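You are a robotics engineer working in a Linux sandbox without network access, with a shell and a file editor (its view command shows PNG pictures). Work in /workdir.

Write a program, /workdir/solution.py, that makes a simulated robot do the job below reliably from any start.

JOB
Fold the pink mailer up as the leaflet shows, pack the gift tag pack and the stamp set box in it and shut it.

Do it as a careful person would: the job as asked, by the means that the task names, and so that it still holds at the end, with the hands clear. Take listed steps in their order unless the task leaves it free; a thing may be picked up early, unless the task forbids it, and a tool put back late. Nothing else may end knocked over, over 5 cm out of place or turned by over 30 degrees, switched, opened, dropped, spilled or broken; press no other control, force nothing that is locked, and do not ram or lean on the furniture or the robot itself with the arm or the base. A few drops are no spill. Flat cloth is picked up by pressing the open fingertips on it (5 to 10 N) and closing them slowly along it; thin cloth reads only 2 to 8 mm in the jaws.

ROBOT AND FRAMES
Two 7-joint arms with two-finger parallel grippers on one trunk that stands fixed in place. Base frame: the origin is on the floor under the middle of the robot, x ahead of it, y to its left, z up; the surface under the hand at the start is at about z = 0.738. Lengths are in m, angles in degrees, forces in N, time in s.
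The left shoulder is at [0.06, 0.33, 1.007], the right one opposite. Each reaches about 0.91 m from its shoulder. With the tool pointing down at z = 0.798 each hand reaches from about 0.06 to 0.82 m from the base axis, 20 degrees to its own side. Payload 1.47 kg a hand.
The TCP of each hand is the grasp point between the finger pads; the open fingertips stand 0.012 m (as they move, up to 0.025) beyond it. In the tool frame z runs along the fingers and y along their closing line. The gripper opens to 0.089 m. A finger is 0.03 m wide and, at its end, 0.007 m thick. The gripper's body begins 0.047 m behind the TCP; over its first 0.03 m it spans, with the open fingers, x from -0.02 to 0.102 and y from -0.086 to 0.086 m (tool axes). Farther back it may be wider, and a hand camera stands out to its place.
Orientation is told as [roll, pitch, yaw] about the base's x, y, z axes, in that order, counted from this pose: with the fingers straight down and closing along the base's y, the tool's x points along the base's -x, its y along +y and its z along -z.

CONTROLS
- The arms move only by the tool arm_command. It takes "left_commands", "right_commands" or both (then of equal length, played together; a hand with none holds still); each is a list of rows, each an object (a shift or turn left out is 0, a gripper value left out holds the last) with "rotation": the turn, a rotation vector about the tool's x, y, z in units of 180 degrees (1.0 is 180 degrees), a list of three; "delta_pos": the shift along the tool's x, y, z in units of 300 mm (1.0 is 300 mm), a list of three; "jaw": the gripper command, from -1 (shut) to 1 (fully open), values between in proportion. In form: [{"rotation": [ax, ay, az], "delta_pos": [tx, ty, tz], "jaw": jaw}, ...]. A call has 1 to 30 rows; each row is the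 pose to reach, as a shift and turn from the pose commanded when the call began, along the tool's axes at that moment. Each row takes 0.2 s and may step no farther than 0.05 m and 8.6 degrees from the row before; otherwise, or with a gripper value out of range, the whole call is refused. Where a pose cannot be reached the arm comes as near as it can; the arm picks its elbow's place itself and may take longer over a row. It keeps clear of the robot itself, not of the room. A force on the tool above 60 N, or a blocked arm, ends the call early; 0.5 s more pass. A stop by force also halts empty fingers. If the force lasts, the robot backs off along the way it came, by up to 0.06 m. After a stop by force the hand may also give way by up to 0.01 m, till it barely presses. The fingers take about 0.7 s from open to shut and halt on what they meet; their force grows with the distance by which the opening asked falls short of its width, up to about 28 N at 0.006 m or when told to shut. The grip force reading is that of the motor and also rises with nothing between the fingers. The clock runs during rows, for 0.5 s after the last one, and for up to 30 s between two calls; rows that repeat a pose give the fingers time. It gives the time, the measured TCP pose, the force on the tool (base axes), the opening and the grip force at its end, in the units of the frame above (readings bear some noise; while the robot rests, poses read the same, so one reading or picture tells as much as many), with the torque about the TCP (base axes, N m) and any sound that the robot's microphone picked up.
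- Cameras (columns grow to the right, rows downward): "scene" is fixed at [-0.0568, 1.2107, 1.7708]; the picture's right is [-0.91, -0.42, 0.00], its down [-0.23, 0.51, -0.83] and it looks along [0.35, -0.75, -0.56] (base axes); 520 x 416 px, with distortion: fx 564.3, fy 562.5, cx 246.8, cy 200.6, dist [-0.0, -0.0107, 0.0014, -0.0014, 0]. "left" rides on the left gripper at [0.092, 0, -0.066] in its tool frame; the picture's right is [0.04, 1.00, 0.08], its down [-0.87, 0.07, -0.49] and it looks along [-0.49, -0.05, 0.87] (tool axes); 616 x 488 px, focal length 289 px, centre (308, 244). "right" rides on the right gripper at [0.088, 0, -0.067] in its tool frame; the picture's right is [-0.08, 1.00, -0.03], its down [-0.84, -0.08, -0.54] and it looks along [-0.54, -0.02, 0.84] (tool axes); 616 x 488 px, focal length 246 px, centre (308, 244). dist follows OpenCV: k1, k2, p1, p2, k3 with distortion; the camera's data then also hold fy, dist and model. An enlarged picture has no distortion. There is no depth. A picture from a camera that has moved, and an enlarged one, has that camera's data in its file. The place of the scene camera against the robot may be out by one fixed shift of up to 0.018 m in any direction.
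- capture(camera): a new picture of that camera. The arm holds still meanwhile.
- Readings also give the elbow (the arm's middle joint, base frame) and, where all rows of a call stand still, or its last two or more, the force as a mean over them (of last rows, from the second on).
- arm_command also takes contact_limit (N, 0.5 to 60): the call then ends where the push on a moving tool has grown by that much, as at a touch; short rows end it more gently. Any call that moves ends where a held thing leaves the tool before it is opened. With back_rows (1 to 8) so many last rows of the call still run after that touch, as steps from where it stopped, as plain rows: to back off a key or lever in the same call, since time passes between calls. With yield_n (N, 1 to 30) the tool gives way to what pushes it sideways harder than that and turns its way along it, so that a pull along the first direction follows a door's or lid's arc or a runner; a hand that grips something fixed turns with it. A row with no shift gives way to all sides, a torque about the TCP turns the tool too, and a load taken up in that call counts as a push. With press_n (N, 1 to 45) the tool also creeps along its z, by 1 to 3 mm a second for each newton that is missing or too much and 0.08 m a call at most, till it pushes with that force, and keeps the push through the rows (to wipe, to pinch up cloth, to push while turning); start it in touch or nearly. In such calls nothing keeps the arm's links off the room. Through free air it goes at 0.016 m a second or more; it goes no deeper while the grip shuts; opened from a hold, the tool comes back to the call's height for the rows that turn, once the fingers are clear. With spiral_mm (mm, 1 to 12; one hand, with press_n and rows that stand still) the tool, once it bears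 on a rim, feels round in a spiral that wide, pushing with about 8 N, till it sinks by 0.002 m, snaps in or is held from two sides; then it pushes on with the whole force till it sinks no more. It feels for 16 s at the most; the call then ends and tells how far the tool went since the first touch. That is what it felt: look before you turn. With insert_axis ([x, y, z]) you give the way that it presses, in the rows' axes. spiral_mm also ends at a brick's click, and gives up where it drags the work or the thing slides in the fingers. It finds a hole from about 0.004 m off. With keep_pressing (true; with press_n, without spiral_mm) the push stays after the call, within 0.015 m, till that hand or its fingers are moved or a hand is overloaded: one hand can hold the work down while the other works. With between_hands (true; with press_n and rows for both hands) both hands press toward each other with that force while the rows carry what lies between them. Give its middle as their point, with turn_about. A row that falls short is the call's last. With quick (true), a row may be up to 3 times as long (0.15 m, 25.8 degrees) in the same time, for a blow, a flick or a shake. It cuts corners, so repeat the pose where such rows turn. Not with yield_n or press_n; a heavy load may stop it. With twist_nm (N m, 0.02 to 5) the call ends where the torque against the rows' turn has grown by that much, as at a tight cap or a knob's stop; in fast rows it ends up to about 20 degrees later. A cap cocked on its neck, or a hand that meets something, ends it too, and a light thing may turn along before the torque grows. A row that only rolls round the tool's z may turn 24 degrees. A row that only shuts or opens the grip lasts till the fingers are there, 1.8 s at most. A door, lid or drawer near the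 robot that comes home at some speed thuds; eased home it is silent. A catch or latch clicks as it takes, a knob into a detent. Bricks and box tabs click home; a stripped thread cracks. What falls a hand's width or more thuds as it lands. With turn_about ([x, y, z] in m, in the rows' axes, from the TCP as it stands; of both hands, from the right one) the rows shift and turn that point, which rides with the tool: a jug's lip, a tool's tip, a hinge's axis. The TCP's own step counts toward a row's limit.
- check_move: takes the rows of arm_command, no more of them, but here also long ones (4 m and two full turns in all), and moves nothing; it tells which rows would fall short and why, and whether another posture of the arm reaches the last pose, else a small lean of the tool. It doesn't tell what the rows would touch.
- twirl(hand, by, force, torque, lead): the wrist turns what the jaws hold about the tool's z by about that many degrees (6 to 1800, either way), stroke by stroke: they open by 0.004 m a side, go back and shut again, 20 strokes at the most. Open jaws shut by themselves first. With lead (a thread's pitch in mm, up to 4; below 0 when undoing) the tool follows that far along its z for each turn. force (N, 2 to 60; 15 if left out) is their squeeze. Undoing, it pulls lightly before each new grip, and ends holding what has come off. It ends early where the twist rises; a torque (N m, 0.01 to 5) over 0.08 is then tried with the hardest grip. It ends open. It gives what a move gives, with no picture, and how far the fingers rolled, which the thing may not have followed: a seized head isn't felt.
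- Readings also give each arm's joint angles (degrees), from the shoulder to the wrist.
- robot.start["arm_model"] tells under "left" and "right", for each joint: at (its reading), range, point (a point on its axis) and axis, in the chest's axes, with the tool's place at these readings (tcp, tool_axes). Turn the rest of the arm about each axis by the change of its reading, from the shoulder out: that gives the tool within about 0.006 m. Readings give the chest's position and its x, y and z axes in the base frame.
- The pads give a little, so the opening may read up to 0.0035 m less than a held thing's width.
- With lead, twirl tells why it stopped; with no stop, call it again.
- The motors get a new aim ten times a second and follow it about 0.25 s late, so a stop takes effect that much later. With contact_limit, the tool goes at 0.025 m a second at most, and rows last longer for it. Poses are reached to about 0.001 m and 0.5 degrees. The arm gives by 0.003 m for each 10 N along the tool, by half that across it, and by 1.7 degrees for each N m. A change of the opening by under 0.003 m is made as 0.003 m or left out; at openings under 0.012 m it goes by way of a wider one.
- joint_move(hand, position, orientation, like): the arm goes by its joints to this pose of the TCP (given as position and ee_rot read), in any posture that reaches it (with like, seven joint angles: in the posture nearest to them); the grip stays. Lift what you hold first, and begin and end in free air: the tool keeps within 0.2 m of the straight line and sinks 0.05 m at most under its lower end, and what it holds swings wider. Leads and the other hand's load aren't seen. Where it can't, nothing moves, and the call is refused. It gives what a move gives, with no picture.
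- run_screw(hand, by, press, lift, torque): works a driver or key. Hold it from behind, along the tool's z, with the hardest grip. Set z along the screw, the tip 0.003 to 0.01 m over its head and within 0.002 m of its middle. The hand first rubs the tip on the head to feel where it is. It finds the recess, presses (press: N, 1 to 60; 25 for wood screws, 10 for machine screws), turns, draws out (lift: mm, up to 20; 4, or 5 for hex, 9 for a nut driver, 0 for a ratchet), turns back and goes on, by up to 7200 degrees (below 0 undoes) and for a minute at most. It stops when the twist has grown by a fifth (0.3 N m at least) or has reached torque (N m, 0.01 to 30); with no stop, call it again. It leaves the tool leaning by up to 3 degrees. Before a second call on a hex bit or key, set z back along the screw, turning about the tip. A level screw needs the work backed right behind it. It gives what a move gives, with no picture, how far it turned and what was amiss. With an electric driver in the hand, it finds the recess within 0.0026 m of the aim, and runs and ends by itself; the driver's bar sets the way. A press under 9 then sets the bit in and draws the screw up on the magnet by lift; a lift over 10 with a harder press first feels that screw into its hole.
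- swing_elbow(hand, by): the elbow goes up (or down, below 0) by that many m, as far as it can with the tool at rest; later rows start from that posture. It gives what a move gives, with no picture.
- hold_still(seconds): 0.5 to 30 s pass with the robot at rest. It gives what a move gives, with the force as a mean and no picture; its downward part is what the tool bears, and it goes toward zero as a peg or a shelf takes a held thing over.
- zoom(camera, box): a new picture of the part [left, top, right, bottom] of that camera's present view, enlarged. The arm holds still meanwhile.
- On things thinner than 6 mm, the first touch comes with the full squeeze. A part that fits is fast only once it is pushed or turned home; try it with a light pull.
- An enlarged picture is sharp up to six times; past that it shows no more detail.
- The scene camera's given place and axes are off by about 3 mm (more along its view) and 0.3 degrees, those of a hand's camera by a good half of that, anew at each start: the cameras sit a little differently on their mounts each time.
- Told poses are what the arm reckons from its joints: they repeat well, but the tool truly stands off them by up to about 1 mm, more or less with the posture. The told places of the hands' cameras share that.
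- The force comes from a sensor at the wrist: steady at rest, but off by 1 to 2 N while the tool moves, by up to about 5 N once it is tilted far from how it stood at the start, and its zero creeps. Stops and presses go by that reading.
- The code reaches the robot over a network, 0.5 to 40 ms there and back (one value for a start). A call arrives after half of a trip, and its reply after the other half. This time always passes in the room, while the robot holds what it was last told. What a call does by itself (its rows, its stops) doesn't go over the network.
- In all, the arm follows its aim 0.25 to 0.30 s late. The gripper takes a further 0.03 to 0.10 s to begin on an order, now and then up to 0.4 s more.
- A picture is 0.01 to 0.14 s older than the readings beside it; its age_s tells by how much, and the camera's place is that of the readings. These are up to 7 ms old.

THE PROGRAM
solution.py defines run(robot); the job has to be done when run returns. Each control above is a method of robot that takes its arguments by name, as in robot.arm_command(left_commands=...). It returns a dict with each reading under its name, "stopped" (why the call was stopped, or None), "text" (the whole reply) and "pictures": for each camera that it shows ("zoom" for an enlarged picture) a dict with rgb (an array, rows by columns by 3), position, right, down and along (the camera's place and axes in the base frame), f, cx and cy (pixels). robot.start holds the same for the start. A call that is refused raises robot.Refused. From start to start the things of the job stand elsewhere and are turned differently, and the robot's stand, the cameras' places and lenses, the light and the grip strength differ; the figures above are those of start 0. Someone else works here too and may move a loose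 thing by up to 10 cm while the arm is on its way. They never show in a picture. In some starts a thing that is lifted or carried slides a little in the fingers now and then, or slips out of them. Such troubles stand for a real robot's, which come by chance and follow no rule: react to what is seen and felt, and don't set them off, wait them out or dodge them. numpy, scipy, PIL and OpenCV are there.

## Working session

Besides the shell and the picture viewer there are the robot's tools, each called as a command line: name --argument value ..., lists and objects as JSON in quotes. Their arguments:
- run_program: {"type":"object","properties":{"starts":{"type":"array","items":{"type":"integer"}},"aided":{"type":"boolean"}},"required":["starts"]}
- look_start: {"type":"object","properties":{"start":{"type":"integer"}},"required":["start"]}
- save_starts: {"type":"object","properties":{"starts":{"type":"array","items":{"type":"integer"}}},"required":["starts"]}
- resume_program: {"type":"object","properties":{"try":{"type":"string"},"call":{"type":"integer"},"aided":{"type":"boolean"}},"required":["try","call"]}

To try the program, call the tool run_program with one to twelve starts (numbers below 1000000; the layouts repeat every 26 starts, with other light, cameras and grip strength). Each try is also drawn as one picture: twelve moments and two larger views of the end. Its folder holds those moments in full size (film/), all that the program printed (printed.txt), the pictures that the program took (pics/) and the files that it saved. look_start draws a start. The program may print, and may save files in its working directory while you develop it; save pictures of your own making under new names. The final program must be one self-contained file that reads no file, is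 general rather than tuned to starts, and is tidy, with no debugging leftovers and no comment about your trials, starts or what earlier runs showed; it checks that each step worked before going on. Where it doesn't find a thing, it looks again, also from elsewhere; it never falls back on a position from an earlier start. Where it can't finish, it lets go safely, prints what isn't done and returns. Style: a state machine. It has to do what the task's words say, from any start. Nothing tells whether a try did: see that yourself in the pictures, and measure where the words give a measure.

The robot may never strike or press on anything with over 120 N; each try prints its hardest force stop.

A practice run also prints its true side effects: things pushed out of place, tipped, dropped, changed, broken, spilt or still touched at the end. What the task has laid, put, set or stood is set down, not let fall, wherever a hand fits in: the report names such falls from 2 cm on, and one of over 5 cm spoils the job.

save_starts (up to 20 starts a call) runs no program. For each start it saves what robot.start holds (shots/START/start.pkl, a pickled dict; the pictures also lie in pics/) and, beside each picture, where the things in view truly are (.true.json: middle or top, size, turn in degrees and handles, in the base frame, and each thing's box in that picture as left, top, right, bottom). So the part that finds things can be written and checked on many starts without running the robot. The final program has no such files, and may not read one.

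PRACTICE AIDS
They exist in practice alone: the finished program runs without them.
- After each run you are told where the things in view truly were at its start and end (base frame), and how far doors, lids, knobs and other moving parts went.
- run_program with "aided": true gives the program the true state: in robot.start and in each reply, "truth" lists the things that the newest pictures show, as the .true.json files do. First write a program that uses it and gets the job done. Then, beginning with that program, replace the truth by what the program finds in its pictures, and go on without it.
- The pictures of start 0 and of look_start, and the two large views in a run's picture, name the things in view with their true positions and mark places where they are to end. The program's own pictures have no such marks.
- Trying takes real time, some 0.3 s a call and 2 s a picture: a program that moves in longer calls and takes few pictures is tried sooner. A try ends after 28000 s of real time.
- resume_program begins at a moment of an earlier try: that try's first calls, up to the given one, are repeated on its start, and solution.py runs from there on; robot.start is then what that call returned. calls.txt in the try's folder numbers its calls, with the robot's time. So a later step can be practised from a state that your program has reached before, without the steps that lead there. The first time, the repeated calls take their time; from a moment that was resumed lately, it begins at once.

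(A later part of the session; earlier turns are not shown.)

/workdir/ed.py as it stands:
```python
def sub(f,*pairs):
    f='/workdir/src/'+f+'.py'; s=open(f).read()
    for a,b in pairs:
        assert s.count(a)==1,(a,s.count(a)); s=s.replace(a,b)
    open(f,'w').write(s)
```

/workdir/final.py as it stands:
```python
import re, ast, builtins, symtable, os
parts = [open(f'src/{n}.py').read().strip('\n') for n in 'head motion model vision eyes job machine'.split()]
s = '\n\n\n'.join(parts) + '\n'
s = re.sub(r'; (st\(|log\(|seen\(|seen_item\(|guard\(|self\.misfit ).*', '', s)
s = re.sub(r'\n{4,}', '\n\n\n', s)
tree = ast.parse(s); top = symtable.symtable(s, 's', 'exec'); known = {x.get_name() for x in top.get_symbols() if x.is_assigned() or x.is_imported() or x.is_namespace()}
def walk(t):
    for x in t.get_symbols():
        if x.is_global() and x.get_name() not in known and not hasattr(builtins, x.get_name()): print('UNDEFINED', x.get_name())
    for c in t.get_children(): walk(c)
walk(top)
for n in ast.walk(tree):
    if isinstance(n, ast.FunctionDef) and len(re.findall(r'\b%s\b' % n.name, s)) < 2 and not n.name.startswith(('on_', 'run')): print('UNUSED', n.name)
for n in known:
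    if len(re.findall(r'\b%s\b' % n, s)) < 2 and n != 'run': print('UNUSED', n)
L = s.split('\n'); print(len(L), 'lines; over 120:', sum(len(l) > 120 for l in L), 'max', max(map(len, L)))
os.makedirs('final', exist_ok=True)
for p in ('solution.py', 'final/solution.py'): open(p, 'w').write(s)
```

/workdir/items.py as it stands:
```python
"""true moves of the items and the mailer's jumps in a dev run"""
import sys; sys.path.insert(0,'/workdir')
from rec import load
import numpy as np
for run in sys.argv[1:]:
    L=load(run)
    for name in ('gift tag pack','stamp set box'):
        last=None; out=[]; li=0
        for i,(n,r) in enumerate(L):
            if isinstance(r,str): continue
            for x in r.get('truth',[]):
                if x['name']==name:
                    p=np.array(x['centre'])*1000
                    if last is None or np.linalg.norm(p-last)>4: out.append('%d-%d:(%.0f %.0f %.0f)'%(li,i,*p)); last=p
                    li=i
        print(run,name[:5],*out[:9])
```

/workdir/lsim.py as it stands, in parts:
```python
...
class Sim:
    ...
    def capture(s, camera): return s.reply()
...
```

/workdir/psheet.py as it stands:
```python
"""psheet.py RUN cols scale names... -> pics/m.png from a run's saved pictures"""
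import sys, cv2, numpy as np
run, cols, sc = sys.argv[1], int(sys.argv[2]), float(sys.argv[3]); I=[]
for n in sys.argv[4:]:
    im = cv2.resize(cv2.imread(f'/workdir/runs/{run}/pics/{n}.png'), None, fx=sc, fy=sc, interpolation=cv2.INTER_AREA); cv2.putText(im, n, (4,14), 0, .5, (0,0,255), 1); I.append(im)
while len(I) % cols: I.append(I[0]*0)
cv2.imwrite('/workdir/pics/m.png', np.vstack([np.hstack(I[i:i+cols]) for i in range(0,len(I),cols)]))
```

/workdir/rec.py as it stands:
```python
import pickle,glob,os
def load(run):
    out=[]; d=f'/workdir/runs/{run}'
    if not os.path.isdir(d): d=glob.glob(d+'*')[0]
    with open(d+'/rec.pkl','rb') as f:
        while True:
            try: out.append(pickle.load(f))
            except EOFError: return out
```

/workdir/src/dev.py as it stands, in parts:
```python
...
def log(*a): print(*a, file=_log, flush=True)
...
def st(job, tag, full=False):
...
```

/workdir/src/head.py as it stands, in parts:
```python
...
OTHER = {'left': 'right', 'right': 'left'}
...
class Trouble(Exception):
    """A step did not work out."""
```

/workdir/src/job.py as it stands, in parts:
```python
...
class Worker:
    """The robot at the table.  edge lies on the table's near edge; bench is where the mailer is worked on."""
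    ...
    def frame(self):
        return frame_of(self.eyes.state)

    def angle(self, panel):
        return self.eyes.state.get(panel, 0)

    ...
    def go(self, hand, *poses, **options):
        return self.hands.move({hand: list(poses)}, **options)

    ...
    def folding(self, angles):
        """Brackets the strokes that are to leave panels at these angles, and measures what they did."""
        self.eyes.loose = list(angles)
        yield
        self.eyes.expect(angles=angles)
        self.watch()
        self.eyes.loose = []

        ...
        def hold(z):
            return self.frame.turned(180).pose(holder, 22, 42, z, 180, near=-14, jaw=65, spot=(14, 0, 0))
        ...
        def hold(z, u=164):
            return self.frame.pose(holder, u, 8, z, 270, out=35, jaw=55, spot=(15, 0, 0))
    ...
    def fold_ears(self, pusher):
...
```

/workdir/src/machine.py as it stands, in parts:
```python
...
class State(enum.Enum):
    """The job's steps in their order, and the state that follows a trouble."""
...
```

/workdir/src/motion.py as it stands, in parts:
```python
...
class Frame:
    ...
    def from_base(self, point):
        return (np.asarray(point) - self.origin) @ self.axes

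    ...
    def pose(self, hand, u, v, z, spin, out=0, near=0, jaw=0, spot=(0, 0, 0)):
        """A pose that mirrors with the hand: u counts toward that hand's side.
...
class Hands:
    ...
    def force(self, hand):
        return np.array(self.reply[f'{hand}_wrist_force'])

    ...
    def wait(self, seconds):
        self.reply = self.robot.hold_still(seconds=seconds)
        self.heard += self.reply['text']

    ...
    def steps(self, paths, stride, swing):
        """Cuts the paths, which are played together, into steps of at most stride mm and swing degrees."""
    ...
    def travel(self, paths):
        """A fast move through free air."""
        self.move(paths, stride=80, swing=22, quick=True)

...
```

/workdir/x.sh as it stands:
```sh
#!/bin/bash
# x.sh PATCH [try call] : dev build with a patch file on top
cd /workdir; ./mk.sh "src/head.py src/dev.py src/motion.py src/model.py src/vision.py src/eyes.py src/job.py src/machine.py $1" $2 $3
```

```bash
cd /workdir; for d in runs/054* runs/066* runs/070* runs/067*; do echo -n "$(basename $d): "; grep -B1 "ear folded" $d/log.txt | grep -v "^--" | sed -E 's/.*M\(([0-9]+) (-?[0-9]+) [0-9]+\) -?[0-9]+ t[0-9]+/\2/; s/ (lid|tf|low|row|fw)=-?[0-9]+//g' | tr '\n' '|' | cut -c1-230; echo; done; sed -n '/^def find_edge/,/^def \|^class /p' src/vision.py; grep -n "nanmedian" -B22 -A8 src/vision.py | head -70
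```

```text
054_start26: -85 bw=85|-85 lbe=148|-85 bw=80 lbe=81 lfe=151|  #153 see ERR(-1 3 0) -0|-82 bw=83 rbe=147|-83 bw=79 rbe=81 rfe=152|

054_start27: -86 bw=84|-86 bw=82 lbe=147|-86 bw=76 lbe=81 lfe=152|-86|-86 bw=82 rbe=148|-86 bw=79 rbe=82 rfe=153|

054_start28: -126 bw=84|-126 lbe=148|-126 bw=80 lbe=82 lfe=148|-125|-125 bw=83 rbe=149|-126 bw=79 rbe=82 rfe=150|

054_start29:   #89 see ERR(1 3 0) -1|80 bw=83 rbe=144|80 bw=79 rbe=79 rfe=153|79|79 bw=83 lbe=149|80 bw=82 lbe=83 lfe=153|

054_start31: -173 bw=84|-174 lbe=147|-174 bw=76 lbe=81 lfe=149|-173|-173 bw=84 rbe=147|-173 bw=82 rbe=81 rfe=152|

054_start35: 15 bw=84|16 bw=82 rbe=147|16 bw=79 rbe=80 rfe=154|16|16 bw=82 lbe=146|16 bw=80 lbe=81 lfe=151|

066_start16: 
066_start18:   #118 see ERR(-1 3 -1) -1|-28 lbe=147|-28 bw=81 lbe=81 lfe=153|-27|-28 bw=84 rbe=146|-27 bw=78 rbe=81 rfe=154|

070_start7:   #78 see ERR(-1 -0 -3) 1|20 bw=83 rbe=147|19 bw=79 rbe=81 rfe=151|  #99 see ERR(0 1 -3) 0|17 bw=83 lbe=146|18 bw=79 lbe=80 lfe=152|

067_start16: 
def find_edge(views, hub):
    """The table's near edge, as a frame that lies on it opposite the hub and heads into the table.

    Lines drawn over the table toward the robot each vote for the first step in colour that they meet.
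    """
    points, votes = hub + grid(np.arange(40, -380, -2.0), np.arange(-400, 401, 2.0), [0])[:, :, 0], []
    for view in views:
        colour = view.sample(view.rgb, points)
        colour[cv2.dilate(np.uint8(view.sample(view.pink, points) > 0.5), np.ones((5, 5))) > 0] = np.nan
        colour = cv2.GaussianBlur(colour, (7, 3), 0)
        steps = np.abs(colour[4:] - colour[:-4]).sum(-1)
        clear = steps > 0.03 + 3 * np.nanmedian(steps[:50])
        peaks = clear[1:-1] & (steps[1:-1] >= steps[2:]) & (steps[1:-1] >= steps[:-2])
        votes += [points[3 + line.argmax(), i] for i, line in enumerate(peaks.T) if line.any()]
    votes, lines = np.reshape(votes, (-1, 3)), []
    for heading in np.arange(-30, 30.1, 0.25):
        depths = Frame(hub, heading).from_base(votes[votes[:, 0] > 235])[:, 1]
        support = np.convolve(np.histogram(depths, np.arange(-380.5, -60))[0], np.hanning(13), 'same')
        lines.append((support.max(), support.argmax() - 380, heading))
    support, depth, heading = max(lines)
    if support < 50 * len(views):
        raise Trouble("the table's edge is not to be seen")
    return Frame(Frame(hub, heading).to_base([0, depth, 0]), heading)


194-        frame = Frame(Frame([0, 0, 0], heading).to_base(-HUB), heading)
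195-        template = np.zeros((2 * reach + 1,) * 2, np.float32)
196-        for outline, _ in folded(frame, {}).values():
197-            cv2.fillPoly(template, [np.round(outline[:, 1::-1] / cell + reach).astype(np.int32)], 1)
198-        template = 2 * template - cv2.dilate(template, np.ones((7, 7)))
199-        _, score, _, (column, row) = cv2.minMaxLoc(cv2.matchTemplate(evidence, template, cv2.TM_CCORR))
200-        found.append((score, xs[row + reach] + frame.origin[0], ys[column + reach] + frame.origin[1], heading))
201-    _, x, y, heading = max(found)
202-    return {'x': x, 'y': y, 'z': table, 'heading': heading}
203-
204-
205-def find_edge(views, hub):
206-    """The table's near edge, as a frame that lies on it opposite the hub and heads into the table.
207-
208-    Lines drawn over the table toward the robot each vote for the first step in colour that they meet.
209-    """
210-    points, votes = hub + grid(np.arange(40, -380, -2.0), np.arange(-400, 401, 2.0), [0])[:, :, 0], []
211-    for view in views:
212-        colour = view.sample(view.rgb, points)
213-        colour[cv2.dilate(np.uint8(view.sample(view.pink, points) > 0.5), np.ones((5, 5))) > 0] = np.nan
214-        colour = cv2.GaussianBlur(colour, (7, 3), 0)
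215-        steps = np.abs(colour[4:] - colour[:-4]).sum(-1)
216:        clear = steps > 0.03 + 3 * np.nanmedian(steps[:50])
217-        peaks = clear[1:-1] & (steps[1:-1] >= steps[2:]) & (steps[1:-1] >= steps[:-2])
218-        votes += [points[3 + line.argmax(), i] for i, line in enumerate(peaks.T) if line.any()]
219-    votes, lines = np.reshape(votes, (-1, 3)), []
220-    for heading in np.arange(-30, 30.1, 0.25):
221-        depths = Frame(hub, heading).from_base(votes[votes[:, 0] > 235])[:, 1]
222-        support = np.convolve(np.histogram(depths, np.arange(-380.5, -60))[0], np.hanning(13), 'same')
223-        lines.append((support.max(), support.argmax() - 380, heading))
224-    support, depth, heading = max(lines)
```

```bash
cd /workdir && ls runs/073_start19/pics/*.png | xargs -n1 basename | sed 's/.png//' | head -9 | tr '\n' ' '; python3 psheet.py 073_start19 4 0.55 $(ls runs/073_start19/pics/*.png | xargs -n1 basename | sed 's/.png//' | sed -n 4,7p); sed -n 1,110p src/vision.py
```

```text
000_left 000_right 000_scene 002_left 003_right 005_left 006_right 009_left 010_right # ---------------------------------------------------------------- seeing

NOMINAL_TABLE = 740.0
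MAGENTA = (0.5, -1, 0.5)
FOOT = 5.5                      # height over its crease from which a standing wall shows
CAMERA_SPREAD = (1.5, 1.5, 2.5, 0.17, 0.17, 0.17, 0.5)    # its shift, its turn and the pixels by which pink bleeds


def grid(*ranges):
    return np.stack(np.meshgrid(*ranges, indexing='ij'), -1)


def gripper_blocks(jaw, loaded):
    """Blocks round the load, fingers, links, body, wrist and camera of a hand, each as points in the tool's frame."""
    half = jaw / 2
    blocks = [((-55, 55), (-half - 3, half + 3), (10, 38))] * loaded + [
              ((-18, 18), (half - 2, half + 16), (-25, 27)), ((-18, 18), (2 - half, -half - 16), (-25, 27)),
              ((-18, 18), (-62 - half / 2, 62 + half / 2), (-60, -15)), ((-38, 38), (-54, 54), (-150, -45)),
              ((-60, 60), (-60, 60), (-330, -150)), ((25, 115), (-25, 25), (-125, -60))]
    return [grid(*[np.linspace(*span, 5) for span in block]).reshape(-1, 3) for block in blocks]


def tint(rgb, weights):
    return rgb @ np.float32(weights) / np.maximum(rgb.mean(-1), 0.28)


class Camera:
    """What has been learnt about a hand's camera: its colour cast and the error of its told place."""

    def __init__(self, hand):
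        self.hand, self.neutral, self.error = hand, None, np.zeros(len(CAMERA_SPREAD))


class View:
    """One picture of a hand's camera."""

    def __init__(self, picture, camera, hands):
        self.camera, self.focal, self.centre = camera, picture['f'], np.array([picture['cx'], picture['cy']]) - 0.5
        self.told = np.array(picture['position']) * 1000, np.array([picture[key] for key in ('right', 'down', 'along')])
        self.correct(camera.error)
        self.free, self.sizes = np.ones(picture['rgb'].shape[:2], bool), {}
        for hand in HANDS:
            tcp, axes = hands.measured(hand)
            for block in gripper_blocks(hands.opening(hand), hand in hands.load)[:-2 if hand == camera.hand else None]:
                self.hide(tcp + block @ axes.T)
        self.rgb = picture['rgb'].astype(np.float32) + 8
        if camera.neutral is None:
            upper = cv2.blur(self.rgb, (5, 5))[:len(self.rgb) // 2].reshape(-1, 3)
            magenta = tint(upper, MAGENTA)
            camera.neutral = np.median(upper[magenta < np.percentile(magenta, 20) + 0.06], 0)
        self.rgb /= camera.neutral
        magenta = tint(self.rgb, MAGENTA)
        coloured = magenta[self.free & (magenta > 0.11)]
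        level = np.median(coloured) if len(coloured) > 500 else 0.2
        self.pink = np.clip((magenta / level - 0.5) / 0.6 + 0.5, 0, 1).astype(np.float32)

    def correct(self, error):
        origin, axes = self.told
        self.origin, self.axes, self.bleed = origin + error[:3] @ axes, rotation(error[3:6]) @ axes, error[6]

    def hide(self, points):
        """Leaves the part of the picture that these points span out of all comparisons."""
        points = points[(points - self.origin) @ self.axes[2] > 5]
        if len(points):
            hull = cv2.convexHull(self.project(points).astype(np.int32))
            self.free, self.sizes = cv2.fillConvexPoly(np.uint8(self.free), hull, 0) > 0, {}

    def project(self, points):
        local = (points - self.origin) @ self.axes.T
        return self.centre + self.focal * local[..., :2] / np.maximum(local[..., 2:], 5)

    def meet(self, pixels, height):
        """Where the rays of these pixels meet a level plane."""
        rays = np.c_[(pixels - self.centre) / self.focal, np.ones(len(pixels))] @ self.axes
        return self.origin + rays * (height - self.origin[2]) / np.minimum(rays[:, 2:], -0.05)

    def shrunk(self, scale):
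        if scale not in self.sizes:
            self.sizes[scale] = shrunk(self.pink, scale), shrunk(np.float32(self.free), scale) > 0.97
        return self.sizes[scale]

    def sample(self, image, points):
        """The image's values at a grid of points; NaN where they are out of sight."""
        image = image.astype(np.float32)
        image[~self.free] = np.nan
        return cv2.remap(image, self.project(points).astype(np.float32), None, cv2.INTER_LINEAR,
                         borderValue=(np.nan,) * 3)


def frame_of(state):
    return Frame([state['x'], state['y'], state['z']], state['heading'])


def drawn(view, shape, scale):
    """How pink the view, shrunk by scale, would be with the mailer in this shape.  Cut edges are not pink."""
    def pixels(points):
        return np.round(((view.project(points) + 0.5) * 2 * scale - 0.5) * 16).astype(np.int32)
    canvas = np.zeros([2 * round(size * scale) for size in view.free.shape], np.uint8)
    for name in sorted(shape, key=lambda name: -np.linalg.norm(shape[name][0].mean(0) - view.origin)):
        outline, normal = shape[name]
        facing = np.sign(normal @ (view.origin - outline[0]))
        near = outline + normal * facing * BOARD / 2
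        face, back = pixels(np.array([near, 2 * outline - near]))
        for i, cut in enumerate(CUT[name]):
            edge = np.array([face[i - 1], face[i], back[i], back[i - 1]])
            cv2.fillConvexPoly(canvas, edge, 0 if cut else 255, shift=4)
        cv2.fillPoly(canvas, [face], 255, shift=4)
        if facing < 0 and PANELS[name][0] == 'floor':
            cv2.fillConvexPoly(canvas, pixels(np.r_[near[[0, -1]] - Z * BOARD, near[[-1, 0]] + Z * FOOT]), 0, shift=4)
    pink = shrunk(canvas, 0.5) / 255
```

View /workdir/pics/m.png

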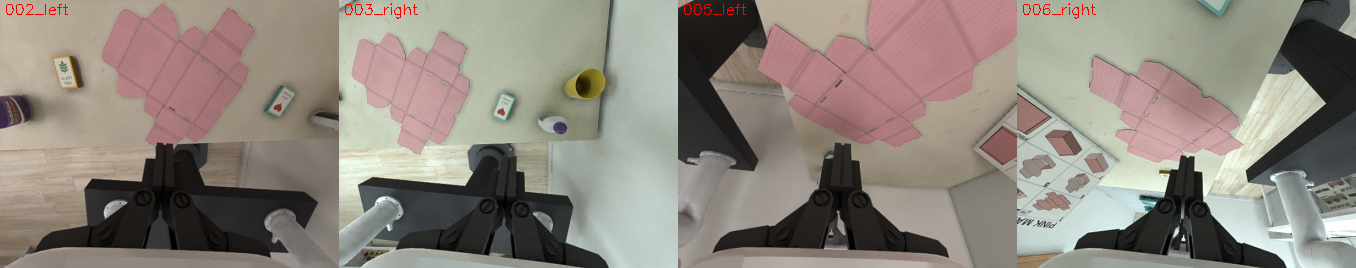

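```bash
cd /workdir && python3 - <<'E'
from ed import sub
sub('vision',("np.nanmedian(steps[:50])","np.nanmedian(np.append(steps[:50], 0.02))"))
sub('job',('''    def fold_ears(self, pusher):
        def tip(u, v, z=24):
''','''    def fold_ears(self, pusher):
        """Sweeps both ears of one side in.  Returns whether they gave way without shifting the mailer."""
        def tip(u, v, z=24):
'''),('''        stroke = [(160, 112), (110, 112), (118, 88), (118, 70), (110, 45), (93, 23), (75, 9), (60, 13), (55, 21)]
        with self.folding({f'{pusher} back ear': 85, f'{pusher} front ear': 85}):
            for way in (-1, 1):
                self.go(pusher, tip(160, 0, 30), *[tip(u, way * v) for u, v in stroke]); st(self, 'ear folded')
                self.hands.wait(2)
                self.go(pusher, tip(60, way * 13), tip(110, way * 13))
            self.go(pusher, tip(160, 0, 60))
''','''        ears, before = {f'{pusher} back ear': 85, f'{pusher} front ear': 85}, self.frame
        with self.folding(ears):
            for way in (-1, 1):
                self.go(pusher, tip(160, 0, 30), *[tip(u, way * v) for u, v in EAR_STROKE]); st(self, 'ear folded')
                if np.linalg.norm(self.hands.force(pusher)) > 12:
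                    raise Trouble('the hand was held up at an ear')
                self.hands.wait(2)
                self.go(pusher, tip(60, way * 13), tip(110, way * 13))
            self.go(pusher, tip(160, 0, 60))
        return min(map(self.angle, ears)) > 55 and abs(before.from_base(self.frame.origin)[0]) < 4
'''),('''VANTAGES = (''','''EAR_STROKE = ((160, 112), (110, 112), (118, 88), (118, 70), (113, 42), (107, 20), (90, 11), (75, 9), (60, 13), (55, 21))
VANTAGES = ('''))
sub('machine',('''            if min(self.angle(f'{hand} front ear'), self.angle(f'{hand} back ear')) < 55:
                self.fold_ears(hand)
''','''            if hand not in self.ears_in:
                if self.fold_ears(hand):
                    self.ears_in.add(hand)
'''),("self.step, self.latched = State.SURVEY, set()","self.step, self.ears_in, self.latched = State.SURVEY, set(), set()"))
E
cat > src/xs.py <<'E'
_fe = Worker.fold_ears; _once = [1]
def fe(self, pusher):
    b = self.frame; r = _fe(self, pusher); log('ears ->', r)
    if _once and _once.pop(): return False
    return r
Worker.fold_ears = fe
E
./x.sh src/xs.py
```

```text
(no output)
```

run_program --starts '[21]' --aided true

```text
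start 21: the program ran to its end; ended at 560 s after 382 calls; force stops 0; side effects: none; picture: runs/075_start21/film.png
truly, at the start (base frame, m): pink mailer middle [0.651, 0.001, 0.734], turned 135.0 degrees; gift tag pack middle [0.515, 0.332, 0.74], turned -46.0 degrees; pink mailer inside top [0.648, -0.002, 0.735], turned 135.0 degrees; stamp set box middle [0.62, -0.322, 0.74], turned 89.0 degrees; pink mailer right inner wall middle [0.519, 0.132, 0.734], turned to 0.0 degrees (shut 90.0, open 0.0); pink mailer right wall top middle [0.543, 0.109, 0.734], turned to 0.0 degrees (shut 90.0, open 0.0); pink mailer tuck flap middle [0.477, -0.174, 0.734], turned to -0.0 degrees (shut 90.0, open 0.0); pink mailer right outer wall middle [0.567, 0.085, 0.734], turned to -0.0 degrees (shut 90.0, open 0.0); pink mailer right back ear middle [0.516, 0.019, 0.734], turned to 0.0 degrees (shut 90.0, open 0.0); pink mailer lid middle [0.533, -0.118, 0.734], turned to -0.0 degrees (shut 90.0, open 0.0); pink mailer right lid wing middle [0.462, -0.048, 0.734], turned to 0.0 degrees (shut 90.0, open 0.0); pink mailer right front ear middle [0.633, 0.136, 0.734], turned to -0.0 degrees (shut 90.0, open 0.0); pink mailer left lid wing middle [0.603, -0.188, 0.734], turned to 0.0 degrees (shut 90.0, open 0.0); pink mailer back wall middle [0.591, -0.059, 0.734], turned to -0.0 degrees (shut 90.0, open 0.0); pink mailer left back ear middle [0.67, -0.135, 0.734], turned to 0.0 degrees (shut 90.0, open 0.0); pink mailer front wall middle [0.711, 0.06, 0.734], turned to 0.0 degrees (shut 90.0, open 0.0)
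truly, at the end (base frame, m): pink mailer right wall top middle [0.519, 0.053, 0.795], turned to 92.6 degrees (shut 90.0, open 0.0); pink mailer left wall top middle [0.526, -0.118, 0.795], turned to 91.5 degrees (shut 90.0, open 0.0); pink mailer right lid wing middle [0.519, 0.043, 0.77], turned to 93.7 degrees (shut 90.0, open 0.0); pink mailer left lid wing middle [0.525, -0.108, 0.77], turned to 93.1 degrees (shut 90.0, open 0.0); pink mailer right outer wall middle [0.519, 0.056, 0.764], turned to 89.6 degrees (shut 90.0, open 0.0); pink mailer left outer wall middle [0.526, -0.121, 0.764], turned to 89.6 degrees (shut 90.0, open 0.0); pink mailer right inner wall middle [0.519, 0.049, 0.764], turned to 86.7 degrees (shut 90.0, open 0.0); pink mailer left inner wall middle [0.526, -0.114, 0.765], turned to 87.9 degrees (shut 90.0, open 0.0); pink mailer lid middle [0.522, -0.032, 0.792], turned to 91.3 degrees (shut 90.0, open 0.0); pink mailer front wall middle [0.577, -0.03, 0.764], turned to 89.2 degrees (shut 90.0, open 0.0); pink mailer tuck flap middle [0.574, -0.03, 0.763], turned to 88.3 degrees (shut 90.0, open 0.0); pink mailer back wall middle [0.469, -0.035, 0.764], turned to 91.2 degrees (shut 90.0, open 0.0)
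truly, parts that move: pink mailer right inner wall turns from 90 (shut) to 0 (open) degrees: 0 at the start, 0 to 108.3 on the way, 86.7 at the end; pink mailer right wall top turns from 90 (shut) to 0 (open) degrees: 0 at the start, -0.5 to 99.2 on the way, 92.6 at the end; pink mailer tuck flap turns from 90 (shut) to 0 (open) degrees: -0 at the start, -0 to 121.6 on the way, 88.3 at the end; pink mailer right outer wall turns from 90 (shut) to 0 (open) degrees: -0 at the start, -0.8 to 90.5 on the way, 89.6 at the end; pink mailer right back ear turns from 90 (shut) to 0 (open) degrees: 0 at the start, -43.6 to 147.6 on the way, 89.5 at the end; pink mailer lid turns from 90 (shut) to 0 (open) degrees: -0 at the start, -3.1 to 91.3 on the way, 91.3 at the end; pink mailer right lid wing turns from 90 (shut) to 0 (open) degrees: 0 at the start, 0 to 163.9 on the way, 93.7 at the end; pink mailer right front ear turns from 90 (shut) to 0 (open) degrees: -0 at the start, -35.3 to 151.8 on the way, 89.5 at the end
While folding the ears in: the mailer has been moved
While packing the items: the gift tag pack is not between the fingers
The mailer is folded, packed and shut.
```

```bash
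cd /workdir && sed -n '/released/,/gift/p' runs/075_start21/log.txt | cut -c1-150; tail -5 runs/075_start21/log.txt
```

```text
#99 150s released L:F(-8 -5 20)e(1 1 -0) M(625 -32 734) 3 t0 bw=90 lbe=-22 lid=-0 rbe=-22
  #105 untwist r 67>6
  #107 see bw=90/90? lbe=-22/-22 rbe=-21/-22
#111 164s gripped 2.8 M(626 -32 734) 2 t0
#112 166s held R:F(0 1 3)e(-0 -0 0) M(516 -34 734) 2 t0 bw=82
#115 171s ear folded L:F(-5 -0 -1)e(-4 3 -1) R:F(5 -0 7)e(3 2 2) M(519 -53 744) 3 t11 bw=92 fw=98 lbe=120 llw=4 row=3
#118 179s ear folded L:F(-0 -2 0)e(1 -1 -0) R:F(1 0 5)e(1 1 2) M(517 -50 734) 2 t0 bw=88 fw=88 lbe=67 lfe=136 llw=1 row=0
  #123 see lbe=95/67 lfe=83/75
ears -> False
#124 187s held R:F(2 -0 4)e(1 0 2) M(517 -50 734) 2 t0 lfe=75
#125 187s TROUBLE fe>fold_ears>hold>confirm: the mailer has been moved R:F(2 -0 4)e(1 0 2) M(517 -50 734) 2 t0 bw=88 fw=88 lbe=67 lfe=75 llw=1 low=0 l
#142 205s gripped 2.8 R:F(1 -0 3)e(0 1 0) M(517 -50 734) 2 t0
#143 206s held R:F(2 -0 4)e(1 1 0) M(517 -36 734) 2 t0 bw=87
#146 212s ear folded R:F(-0 -0 3)e(1 1 0) M(517 -36 734) 2 t0 bw=84 lbe=148
#149 220s ear folded R:F(-0 1 2)e(1 1 -0) M(517 -36 734) 2 t0 bw=82 lbe=82 lfe=152
  #154 see lbe=85/82 lfe=96/87
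ears -> True
#155 230s left M(517 -36 734) 2 t0 lfe=87
#162 236s gripped 2.8 M(518 -36 734) 2 t0
#163 237s held M(515 -34 734) 2 t0
#166 243s ear folded M(515 -34 734) 2 t0 bw=85 rbe=147
#169 251s ear folded M(516 -34 734) 2 t0 bw=81 rbe=82 rfe=151
  #174 see rbe=87/82 rfe=89/84
ears -> True
#175 260s held L:F(1 -1 1)e(-0 -0 1) M(515 -9 734) 2 t0 rfe=84
#178 264s lid pushed L:F(-1 -1 2)e(0 -0 0) M(515 -9 734) 2 t0 bw=91
#179 266s lifted M(516 -7 747) 2 t9 low=9
#181 269s lowered M(516 -8 734) 2 t0 low=1 riw=7 row=22 rwt=8
#182 272s level R:F(0 0 2)e(-1 0 0) M(516 -8 734) 2 t0 bw=86 rbe=90 rfe=90 riw=12 row=90 rwt=77
#183 274s down L:F(2 -1 -1)e(0 -0 0) R:F(-2 0 3)e(-0 -1 -0) M(516 -8 734) 2 t0 riw=60 rwt=99
#184 276s g L:F(5 -1 0)e(4 -1 2) R:F(-6 1 2)e(-2 -1 -1) R:w20.8 M(516 -13 735) 2 t1 riw=97 rwt=74
#185 278s i L:F(4 -0 -1)e(2 -0 0) R:F(-0 -2 14)e(-0 0 6) R:w14.4 M(516 -11 734) 2 t0 riw=105 rwt=75
#186 280s j R:F(0 0 0)e(1 -1 -1) M(517 -8 734) 2 t0 riw=102 rwt=77
#187 282s down M(517 -8 734) 2 t0
#188 284s g M(516 -9 734) 2 t0
#189 287s i L:F(4 1 -1)e(1 0 1) R:F(1 -6 18)e(-1 1 9) R:w14.0 M(517 -10 734) 2 t0 rwt=80 heard: click, click
#190 288s j M(517 -8 734) 2 t0 bw=88 riw=99
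#193 292s pressed 64 R:F(1 -5 18)e(0 0 0) M(517 -8 734) 2 t0 riw=88 rwt=92
#198 299s left M(517 -9 734) 2 t0
#205 305s gripped 2.8 M(518 -9 734) 2 t0 fw=90
#206 306s held M(518 -84 735) 2 t2
  #207 see ERR(2 4 -2) 1
#209 312s lid pushed L:F(0 -1 0)e(-1 -2 -1) M(518 -84 736) 2 t2 bw=91
#210 314s lifted M(522 -85 750) 3 t9
#212 316s lowered M(522 -84 735) 3 t1 liw=8 low=23 lwt=9
#213 319s level L:F(-1 -0 2)e(0 0 2) R:F(2 -0 0)e(1 0 0) M(522 -85 735) 3 t1 lbe=90 lfe=90 liw=12 low=90 lwt=75
#214 321s down L:F(1 -1 2)e(-0 -1 -1) M(522 -83 734) 3 t0 bw=89 liw=57 lwt=99
#215 324s g L:F(4 0 -0)e(2 0 1) L:w22.0 R:F(-2 0 3)e(-1 0 2) M(522 -80 737) 3 t2 liw=92 lwt=77
#216 326s i L:F(0 -3 10)e(-0 1 5) L:w20.4 R:F(-5 4 -0)e(-2 1 0) M(523 -81 734) 3 t0 lbe=91 lfe=92 liw=101 lwt=71
#217 328s j L:F(0 -0 0)e(-3 -0 -1) M(522 -84 734) 3 t0 lbe=89 lfe=89 liw=98 lwt=74
#218 330s down L:F(-0 -2 6)e(1 1 3) R:F(2 0 1)e(1 0 0) M(522 -85 734) 3 t0 liw=79 lwt=76
#219 333s g L:F(2 0 -0)e(1 1 -0) R:F(-3 -0 2)e(-1 -0 1) M(522 -82 735) 3 t1 liw=103 lwt=70
#220 336s i L:F(-5 -4 14)e(-1 1 7) L:w14.4 R:F(-0 2 -0)e(0 0 0) M(522 -84 734) 3 t0 liw=108
#221 337s j M(522 -83 735) 3 t0 liw=104 lwt=74
#222 340s down L:F(-1 -1 2)e(1 1 3) R:F(2 0 -1)e(1 0 -0) M(522 -85 734) 3 t0 liw=102 lwt=77
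#223 342s g L:F(-0 -0 0)e(-0 -1 -2) M(522 -83 734) 3 t0
#224 344s i L:F(-6 -4 12)e(-1 1 7) L:w13.6 R:F(1 3 0)e(1 0 0) M(523 -84 734) 3 t0 lwt=80 heard: click, click
#225 346s j M(522 -83 734) 3 t0 liw=100
#228 350s pressed 63 L:F(-4 -7 17)e(0 0 0) R:F(0 1 -1)e(0 -0 -0) M(522 -84 734) 3 t0 liw=86 lwt=94
#233 357s left M(523 -82 734) 3 t0
#243 365s gripped 2.8 R:F(0 -0 3)e(1 0 1) M(524 -82 734) 3 t0
#244 369s held R:F(1 1 3)e(-0 0 0) M(516 -34 736) 2 t2
  #245 see ERR(1 2 -3) -0
#246 371s left M(518 -34 734) 2 t0
  #252 gift  [-365.    8.   -0.] err[ 2.  0. -0.] 0 t0
  #382 see lid=91/91? tf=90/88?
DONE
ARM l u418 z364 j3 26 j4 158 j5 143 j7 151
ARM r u410 z417 j3 95 j4 159 j5 98 j7 150
real time 933
```

```bash
cd /workdir && cat > src/xs.py <<'E'
def fe(self, pusher):
    def tip(u, v, z=24):
        return self.frame.pose(pusher, u, v, z, 180, out=np.interp(u, [110, 160], [55, 42]))
    self.hold(OTHER[pusher])
    self.hands.travel({pusher: [tip(160, 0, 60)]})
    self.go(pusher, tip(160, 0, 30))
    for u, v in EAR_STROKE:
        self.go(pusher, tip(u, -v)); st(self, 'at %d %d' % (u, v))
        if v in (70, 20, 9): self.hands.robot.capture(camera=pusher)
    raise RuntimeError('stop')
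Worker.fold_ears = fe
E
./x.sh src/xs.py 075_start21 114
```

```text
(no output)
```

resume_program --try "075_start21" --call 114 --aided true

```text
start 21: the program ran to its end; ended at 183 s after 14 calls; force stops 0; side effects: swap box front is still touched; swap box right back ear is still touched; picture: runs/076_start21/film.png
truly, at the start (base frame, m): pink mailer middle [0.651, 0.001, 0.734], turned 135.0 degrees; gift tag pack middle [0.515, 0.332, 0.74], turned -46.0 degrees; pink mailer inside top [0.648, -0.002, 0.735], turned 135.0 degrees; stamp set box middle [0.62, -0.322, 0.74], turned 89.0 degrees; pink mailer right inner wall middle [0.519, 0.132, 0.734], turned to 0.0 degrees (shut 90.0, open 0.0); pink mailer right wall top middle [0.543, 0.109, 0.734], turned to 0.0 degrees (shut 90.0, open 0.0); pink mailer tuck flap middle [0.477, -0.174, 0.734], turned to -0.0 degrees (shut 90.0, open 0.0); pink mailer right outer wall middle [0.567, 0.085, 0.734], turned to -0.0 degrees (shut 90.0, open 0.0); pink mailer right back ear middle [0.516, 0.019, 0.734], turned to 0.0 degrees (shut 90.0, open 0.0); pink mailer lid middle [0.533, -0.118, 0.734], turned to -0.0 degrees (shut 90.0, open 0.0); pink mailer right lid wing middle [0.462, -0.048, 0.734], turned to 0.0 degrees (shut 90.0, open 0.0); pink mailer right front ear middle [0.633, 0.136, 0.734], turned to -0.0 degrees (shut 90.0, open 0.0); pink mailer left lid wing middle [0.603, -0.188, 0.734], turned to 0.0 degrees (shut 90.0, open 0.0); pink mailer back wall middle [0.591, -0.059, 0.734], turned to -0.0 degrees (shut 90.0, open 0.0); pink mailer left back ear middle [0.67, -0.135, 0.734], turned to 0.0 degrees (shut 90.0, open 0.0); pink mailer front wall middle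 [0.711, 0.06, 0.734], turned to 0.0 degrees (shut 90.0, open 0.0)
truly, at the end (base frame, m): pink mailer middle [0.516, -0.041, 0.734], turned 92.0 degrees; gift tag pack middle [0.515, 0.332, 0.74], turned -46.0 degrees; pink mailer inside top [0.512, -0.041, 0.735], turned 92.0 degrees; stamp set box middle [0.62, -0.322, 0.74], turned 89.0 degrees; pink mailer right back ear middle [0.47, 0.025, 0.765], turned to 135.3 degrees (shut 90.0, open 0.0); pink mailer front wall middle [0.571, -0.039, 0.764], turned to 87.8 degrees (shut 90.0, open 0.0); pink mailer right outer wall middle [0.511, 0.078, 0.734], turned to 0.6 degrees (shut 90.0, open 0.0); pink mailer left front ear middle [0.582, -0.146, 0.763], turned to -16.7 degrees (shut 90.0, open 0.0); pink mailer right wall top middle [0.509, 0.112, 0.734], turned to 1.2 degrees (shut 90.0, open 0.0); pink mailer right front ear middle [0.573, 0.069, 0.763], turned to -16.7 degrees (shut 90.0, open 0.0); pink mailer back wall middle [0.456, -0.043, 0.764], turned to 79.8 degrees (shut 90.0, open 0.0); pink mailer right lid wing middle [0.438, 0.055, 0.846], turned to 1.3 degrees (shut 90.0, open 0.0); pink mailer right inner wall middle [0.508, 0.145, 0.736], turned to 0.4 degrees (shut 90.0, open 0.0); pink mailer left outer wall middle [0.521, -0.16, 0.734], turned to 0.6 degrees (shut 90.0, open 0.0); pink mailer lid middle [0.442, -0.044, 0.845], turned to 0.1 degrees (shut 90.0, open 0.0); pink mailer left wall top middle [0.522, -0.194, 0.734], turned to 0.0 degrees (shut 90.0, open 0.0)
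truly, parts that move: pink mailer right inner wall turns from 90 (shut) to 0 (open) degrees: 0 at the start, 0 to 0.4 on the way, 0.4 at the end; pink mailer right wall top turns from 90 (shut) to 0 (open) degrees: 0 at the start, -0.3 to 3.4 on the way, 1.2 at the end; pink mailer tuck flap turns from 90 (shut) to 0 (open) degrees: -0 at the start, -0 to 3.2 on the way, 1.2 at the end; pink mailer right outer wall turns from 90 (shut) to 0 (open) degrees: -0 at the start, -4.5 to 0.6 on the way, 0.6 at the end; pink mailer right back ear turns from 90 (shut) to 0 (open) degrees: 0 at the start, -43.6 to 135.3 on the way, 135.3 at the end; pink mailer lid turns from 90 (shut) to 0 (open) degrees: -0 at the start, -3.1 to 10.8 on the way, 0.1 at the end; pink mailer right lid wing turns from 90 (shut) to 0 (open) degrees: 0 at the start, 0 to 4.1 on the way, 1.3 at the end; pink mailer right front ear turns from 90 (shut) to 0 (open) degrees: -0 at the start, -35.3 to -0 on the way, -16.7 at the end
```

```bash
cd /workdir && sed -n '/RESUMED/,$p' runs/076_start21/log.txt | cut -c1-150; ls runs/076_start21/pics | grep png
```

```text
=== RESUMED
#116 174s at 160 112 R:F(0 -0 3)e(-0 0 0) M(516 -34 734) 2 t0
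#117 175s at 110 112 R:F(0 0 3)e(0 0 0) M(516 -34 734) 2 t0
#118 176s at 118 88 R:F(0 -0 4)e(0 0 0) M(516 -34 734) 2 t0 lbe=-13
#119 176s at 118 70 R:F(0 -0 4)e(0 0 0) M(516 -34 734) 2 t0 bw=87 lbe=3
#121 177s at 113 42 L:F(-1 -5 1)e(0 -2 -0) R:F(1 4 1)e(2 3 0) M(521 -34 734) 0 t0 bw=96 lbe=34
#122 178s at 107 20 L:F(-9 -14 8)e(-3 -5 0) R:F(8 9 1)e(9 8 1) R:w5.2 M(531 -38 735) -3 t1 bw=99 fw=91 low=-4 lwt=3
#124 179s at 90 11 L:F(-20 -17 10)e(-12 -3 1) R:F(17 12 0)e(18 12 2) R:w8.4 M(541 -46 735) -4 t1 fw=97
#125 180s at 75 9 L:F(-16 -11 5)e(-11 -1 -2) R:F(16 12 0)e(17 12 2) R:w8.4 M(539 -51 735) -3 t1 bw=94 lbe=64 llw=4 low=-2
#127 181s at 60 13 L:F(-0 0 0)e(2 -1 1) R:F(-2 -1 5)e(-2 -0 1) M(516 -41 734) 2 t0 bw=84 fw=88 lbe=129 llw=1 low=1 lwt=1
#128 183s at 55 21 L:F(-1 -0 1)e(-1 2 -0) R:F(-2 -1 5)e(-1 -0 1) M(516 -41 734) 2 t0 bw=80 lbe=135
EXC RuntimeError('stop') ['run:1498', 'run:1444', 'on_ears:1378', 'fe:1464']
ARM l u382 z364 j3 12 j4 148 j5 93 j7 105
ARM r u410 z417 j3 95 j4 159 j5 90 j7 132
real time 37
145_left.png
148_left.png
151_left.png
```

```bash
cd /workdir; python3 - <<'E'
from ed import sub
sub('job',('''EAR_STROKE = ((160, 112), (110, 112), (118, 88), (118, 70), (113, 42), (107, 20), (90, 11), (75, 9), (60, 13), (55, 21))
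''','''EAR_STROKE = ((160, 0, 30), (160, 112, 24), (110, 112, 12), (118, 88, 12), (118, 70, 12), (111, 45, 15), (95, 22, 20),
              (75, 9, 24), (60, 13, 24), (55, 21, 24))      # low and rising, or the wall tips and wedges its ear
'''),("self.go(pusher, tip(160, 0, 30), *[tip(u, way * v) for u, v in EAR_STROKE])","self.go(pusher, *[tip(u, way * v, z) for u, v, z in EAR_STROKE])"))
E
cat > src/xs.py <<'E'
def fe(self, pusher):
    def tip(u, v, z=24):
        return self.frame.pose(pusher, u, v, z, 180, out=np.interp(u, [110, 160], [55, 42]))
    self.hold(OTHER[pusher])
    self.hands.travel({pusher: [tip(160, 0, 60)]})
    for way in (-1, 1):
        for u, v, z in EAR_STROKE:
            self.go(pusher, tip(u, way * v, z)); st(self, 'at %d %d' % (u, v))
        self.go(pusher, tip(60, way * 13), tip(110, way * 13))
    for z in (12, 10, 8, 6, 4):
        self.go(pusher, tip(112, 0, z)); st(self, 'z %d' % z)
    raise RuntimeError('stop')
Worker.fold_ears = fe
E
./x.sh src/xs.py 075_start21 114
```

```text
(no output)
```

resume_program --try "075_start21" --call 114 --aided true

```text
start 21: the program ran to its end; ended at 195 s after 27 calls; force stops 0; side effects: swap box front is still touched; swap box right side is still touched; picture: runs/077_start21/film.png
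truly, at the start (base frame, m): pink mailer middle [0.651, 0.001, 0.734], turned 135.0 degrees; gift tag pack middle [0.515, 0.332, 0.74], turned -46.0 degrees; pink mailer inside top [0.648, -0.002, 0.735], turned 135.0 degrees; stamp set box middle [0.62, -0.322, 0.74], turned 89.0 degrees; pink mailer right inner wall middle [0.519, 0.132, 0.734], turned to 0.0 degrees (shut 90.0, open 0.0); pink mailer right wall top middle [0.543, 0.109, 0.734], turned to 0.0 degrees (shut 90.0, open 0.0); pink mailer tuck flap middle [0.477, -0.174, 0.734], turned to -0.0 degrees (shut 90.0, open 0.0); pink mailer right outer wall middle [0.567, 0.085, 0.734], turned to -0.0 degrees (shut 90.0, open 0.0); pink mailer right back ear middle [0.516, 0.019, 0.734], turned to 0.0 degrees (shut 90.0, open 0.0); pink mailer lid middle [0.533, -0.118, 0.734], turned to -0.0 degrees (shut 90.0, open 0.0); pink mailer right lid wing middle [0.462, -0.048, 0.734], turned to 0.0 degrees (shut 90.0, open 0.0); pink mailer right front ear middle [0.633, 0.136, 0.734], turned to -0.0 degrees (shut 90.0, open 0.0); pink mailer left lid wing middle [0.603, -0.188, 0.734], turned to 0.0 degrees (shut 90.0, open 0.0); pink mailer back wall middle [0.591, -0.059, 0.734], turned to -0.0 degrees (shut 90.0, open 0.0); pink mailer left back ear middle [0.67, -0.135, 0.734], turned to 0.0 degrees (shut 90.0, open 0.0); pink mailer front wall middle [0.711, 0.06, 0.734], turned to 0.0 degrees (shut 90.0, open 0.0)
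truly, at the end (base frame, m): pink mailer middle [0.516, -0.034, 0.734], turned 92.0 degrees; gift tag pack middle [0.515, 0.332, 0.74], turned -46.0 degrees; pink mailer inside top [0.512, -0.035, 0.735], turned 92.0 degrees; stamp set box middle [0.62, -0.322, 0.74], turned 89.0 degrees; pink mailer right outer wall middle [0.512, 0.084, 0.734], turned to -0.0 degrees (shut 90.0, open 0.0); pink mailer right wall top middle [0.51, 0.118, 0.734], turned to 0.1 degrees (shut 90.0, open 0.0); pink mailer front wall middle [0.571, -0.032, 0.764], turned to 88.0 degrees (shut 90.0, open 0.0); pink mailer right front ear middle [0.545, 0.057, 0.764], turned to 77.4 degrees (shut 90.0, open 0.0); pink mailer right back ear middle [0.477, 0.056, 0.766], turned to 74.2 degrees (shut 90.0, open 0.0); pink mailer right inner wall middle [0.509, 0.152, 0.734], turned to 0.3 degrees (shut 90.0, open 0.0); pink mailer left front ear middle [0.582, -0.14, 0.763], turned to -16.8 degrees (shut 90.0, open 0.0); pink mailer left outer wall middle [0.52, -0.153, 0.734], turned to 0.1 degrees (shut 90.0, open 0.0); pink mailer right lid wing middle [0.442, 0.062, 0.846], turned to 0.1 degrees (shut 90.0, open 0.0); pink mailer back wall middle [0.458, -0.037, 0.764], turned to 81.9 degrees (shut 90.0, open 0.0); pink mailer left wall top middle [0.522, -0.187, 0.734], turned to -0.0 degrees (shut 90.0, open 0.0); pink mailer lid middle [0.445, -0.037, 0.846], turned to -0.9 degrees (shut 90.0, open 0.0)
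truly, parts that move: pink mailer right inner wall turns from 90 (shut) to 0 (open) degrees: 0 at the start, 0 to 0.3 on the way, 0.3 at the end; pink mailer right wall top turns from 90 (shut) to 0 (open) degrees: 0 at the start, -0.3 to 0.1 on the way, 0.1 at the end; pink mailer tuck flap turns from 90 (shut) to 0 (open) degrees: -0 at the start, -0 to -0 on the way, -0 at the end; pink mailer right outer wall turns from 90 (shut) to 0 (open) degrees: -0 at the start, -0 to 0.1 on the way, -0 at the end; pink mailer right back ear turns from 90 (shut) to 0 (open) degrees: 0 at the start, -21.7 to 146.3 on the way, 74.2 at the end; pink mailer lid turns from 90 (shut) to 0 (open) degrees: -0 at the start, -0.9 to -0 on the way, -0.9 at the end; pink mailer right lid wing turns from 90 (shut) to 0 (open) degrees: 0 at the start, 0 to 0.1 on the way, 0.1 at the end; pink mailer right front ear turns from 90 (shut) to 0 (open) degrees: -0 at the start, -16.7 to 153.5 on the way, 77.4 at the end
```

```bash
cd /workdir && sed -n '/RESUMED/,$p' runs/077_start21/log.txt | cut -c1-150
```

```text
=== RESUMED
#115 172s at 160 0 R:F(1 -1 4)e(-0 -0 0) M(516 -34 734) 2 t0
#116 173s at 160 112 R:F(-0 0 3)e(0 0 0) M(516 -34 734) 2 t0
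#117 174s at 110 112 R:F(0 -0 4)e(0 0 0) M(516 -34 734) 2 t0
#118 175s at 118 88 R:F(-0 1 3)e(0 0 0) M(516 -34 734) 2 t0 lbe=-14
#119 176s at 118 70 R:F(0 0 3)e(0 0 0) M(516 -34 734) 2 t0 lbe=5
#120 177s at 111 45 L:F(-1 -2 -0)e(-1 -0 -0) R:F(0 2 3)e(0 1 0) M(518 -34 734) 1 t1 bw=88 lbe=47
#121 178s at 95 22 R:F(0 1 2)e(0 0 -0) M(516 -35 734) 2 t0 lbe=83
#122 178s at 75 9 R:F(2 0 4)e(0 0 -0) M(516 -35 734) 2 t0 lbe=114
#123 179s at 60 13 R:F(2 0 3)e(-0 -0 -0) M(515 -35 734) 2 t0 lbe=134
#124 180s at 55 21 R:F(1 0 3)e(-0 -0 -0) M(515 -35 734) 2 t0 bw=83 lbe=146
#126 182s at 160 0 R:F(-0 1 2)e(-0 -0 -0) M(516 -34 734) 2 t0 lbe=74
#127 183s at 160 112 R:F(-0 1 2)e(-0 -0 -0) M(516 -34 734) 2 t0
#128 184s at 110 112 R:F(0 -0 3)e(0 0 -0) M(516 -34 734) 2 t0
#129 185s at 118 88 R:F(0 1 2)e(0 0 -0) M(516 -34 734) 2 t0
#130 186s at 118 70 R:F(-0 0 2)e(-0 -0 -0) M(516 -35 734) 2 t0 lfe=-0
#131 187s at 111 45 R:F(1 -2 3)e(-0 -1 -0) M(515 -35 734) 3 t0 lfe=43
#132 188s at 95 22 R:F(1 -1 2)e(0 -0 -0) M(515 -35 734) 3 t0 lfe=81
#133 188s at 75 9 R:F(2 -1 2)e(0 0 -0) M(516 -35 734) 2 t0 lfe=115
#134 189s at 60 13 R:F(2 -0 3)e(-0 0 -0) M(516 -35 734) 2 t0 lfe=139
#135 190s at 55 21 R:F(1 1 2)e(-0 1 -0) M(516 -34 734) 2 t0 lfe=154
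#137 192s z 12 R:F(1 -1 3)e(-0 0 -0) M(516 -34 734) 2 t0 lfe=77
#138 193s z 10 R:F(0 -1 3)e(-0 0 -0) M(516 -34 734) 2 t0
#139 193s z 8 L:F(-0 -1 3)e(0 0 1) R:F(0 -0 2)e(-0 0 -0) M(516 -34 734) 2 t0
#140 194s z 6 L:F(-2 -4 10)e(0 0 3) M(516 -34 734) 2 t0
#141 195s z 4 L:F(-3 -6 14)e(0 0 5) M(516 -34 734) 2 t0
EXC RuntimeError('stop') ['run:1501', 'run:1445', 'on_ears:1379', 'fe:1467']
ARM l u382 z364 j3 12 j4 149 j5 94 j7 105
ARM r u410 z417 j3 95 j4 159 j5 90 j7 132
real time 67
```

```bash
cd /workdir; python3 items.py 075_start21 | head -12; grep -n -A6 "#252 gift" runs/075_start21/log.txt | cut -c1-140; python3 final.py; cp solution.py final/solution_078.py
```

```text
075_start21 gift  0-0:(515 332 740) 252-253:(567 306 740) 253-254:(596 291 740) 279-280:(514 -4 818) 282-283:(513 -1 814) 283-284:(514 -3 749) 284-285:(514 -2 743) 323-324:(506 137 744) 348-349:(517 -144 744)
075_start21 stamp 0-0:(620 -322 740) 307-308:(509 -69 820) 310-311:(511 -70 815) 311-312:(510 -69 748) 312-313:(509 -70 743) 323-324:(502 70 745) 348-349:(513 -211 744) 357-358:(507 -70 743) 371-372:(513 -69 743)
87:  #252 gift  [-365.    8.   -0.] err[ 2.  0. -0.] 0 t0
88-#255 380s gripped 0 M(518 -34 734) 2 t0
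89-#255 380s TROUBLE pack>take: the gift tag pack is not between the fingers M(518 -34 734) 2 t0 bw=89 fw=90 lfe=90 low=90 lid=0 rbe=90 rfe=
90-  #275 gift  [-321.   87.   -0.] err[ 2. -0. -0.] 1 t0
91-#278 405s gripped 10 L:w52.0 M(518 -34 734) 2 t0
92-#280 411s above L:w52.0 M(518 -34 734) 2 t0
93-  #281 gift  [-31.  -7.  77.] err[ 0. -6. -1.] -1 t7
UNDEFINED z
UNDEFINED jaw
UNDEFINED near
1400 lines; over 120: 0 max 120
```

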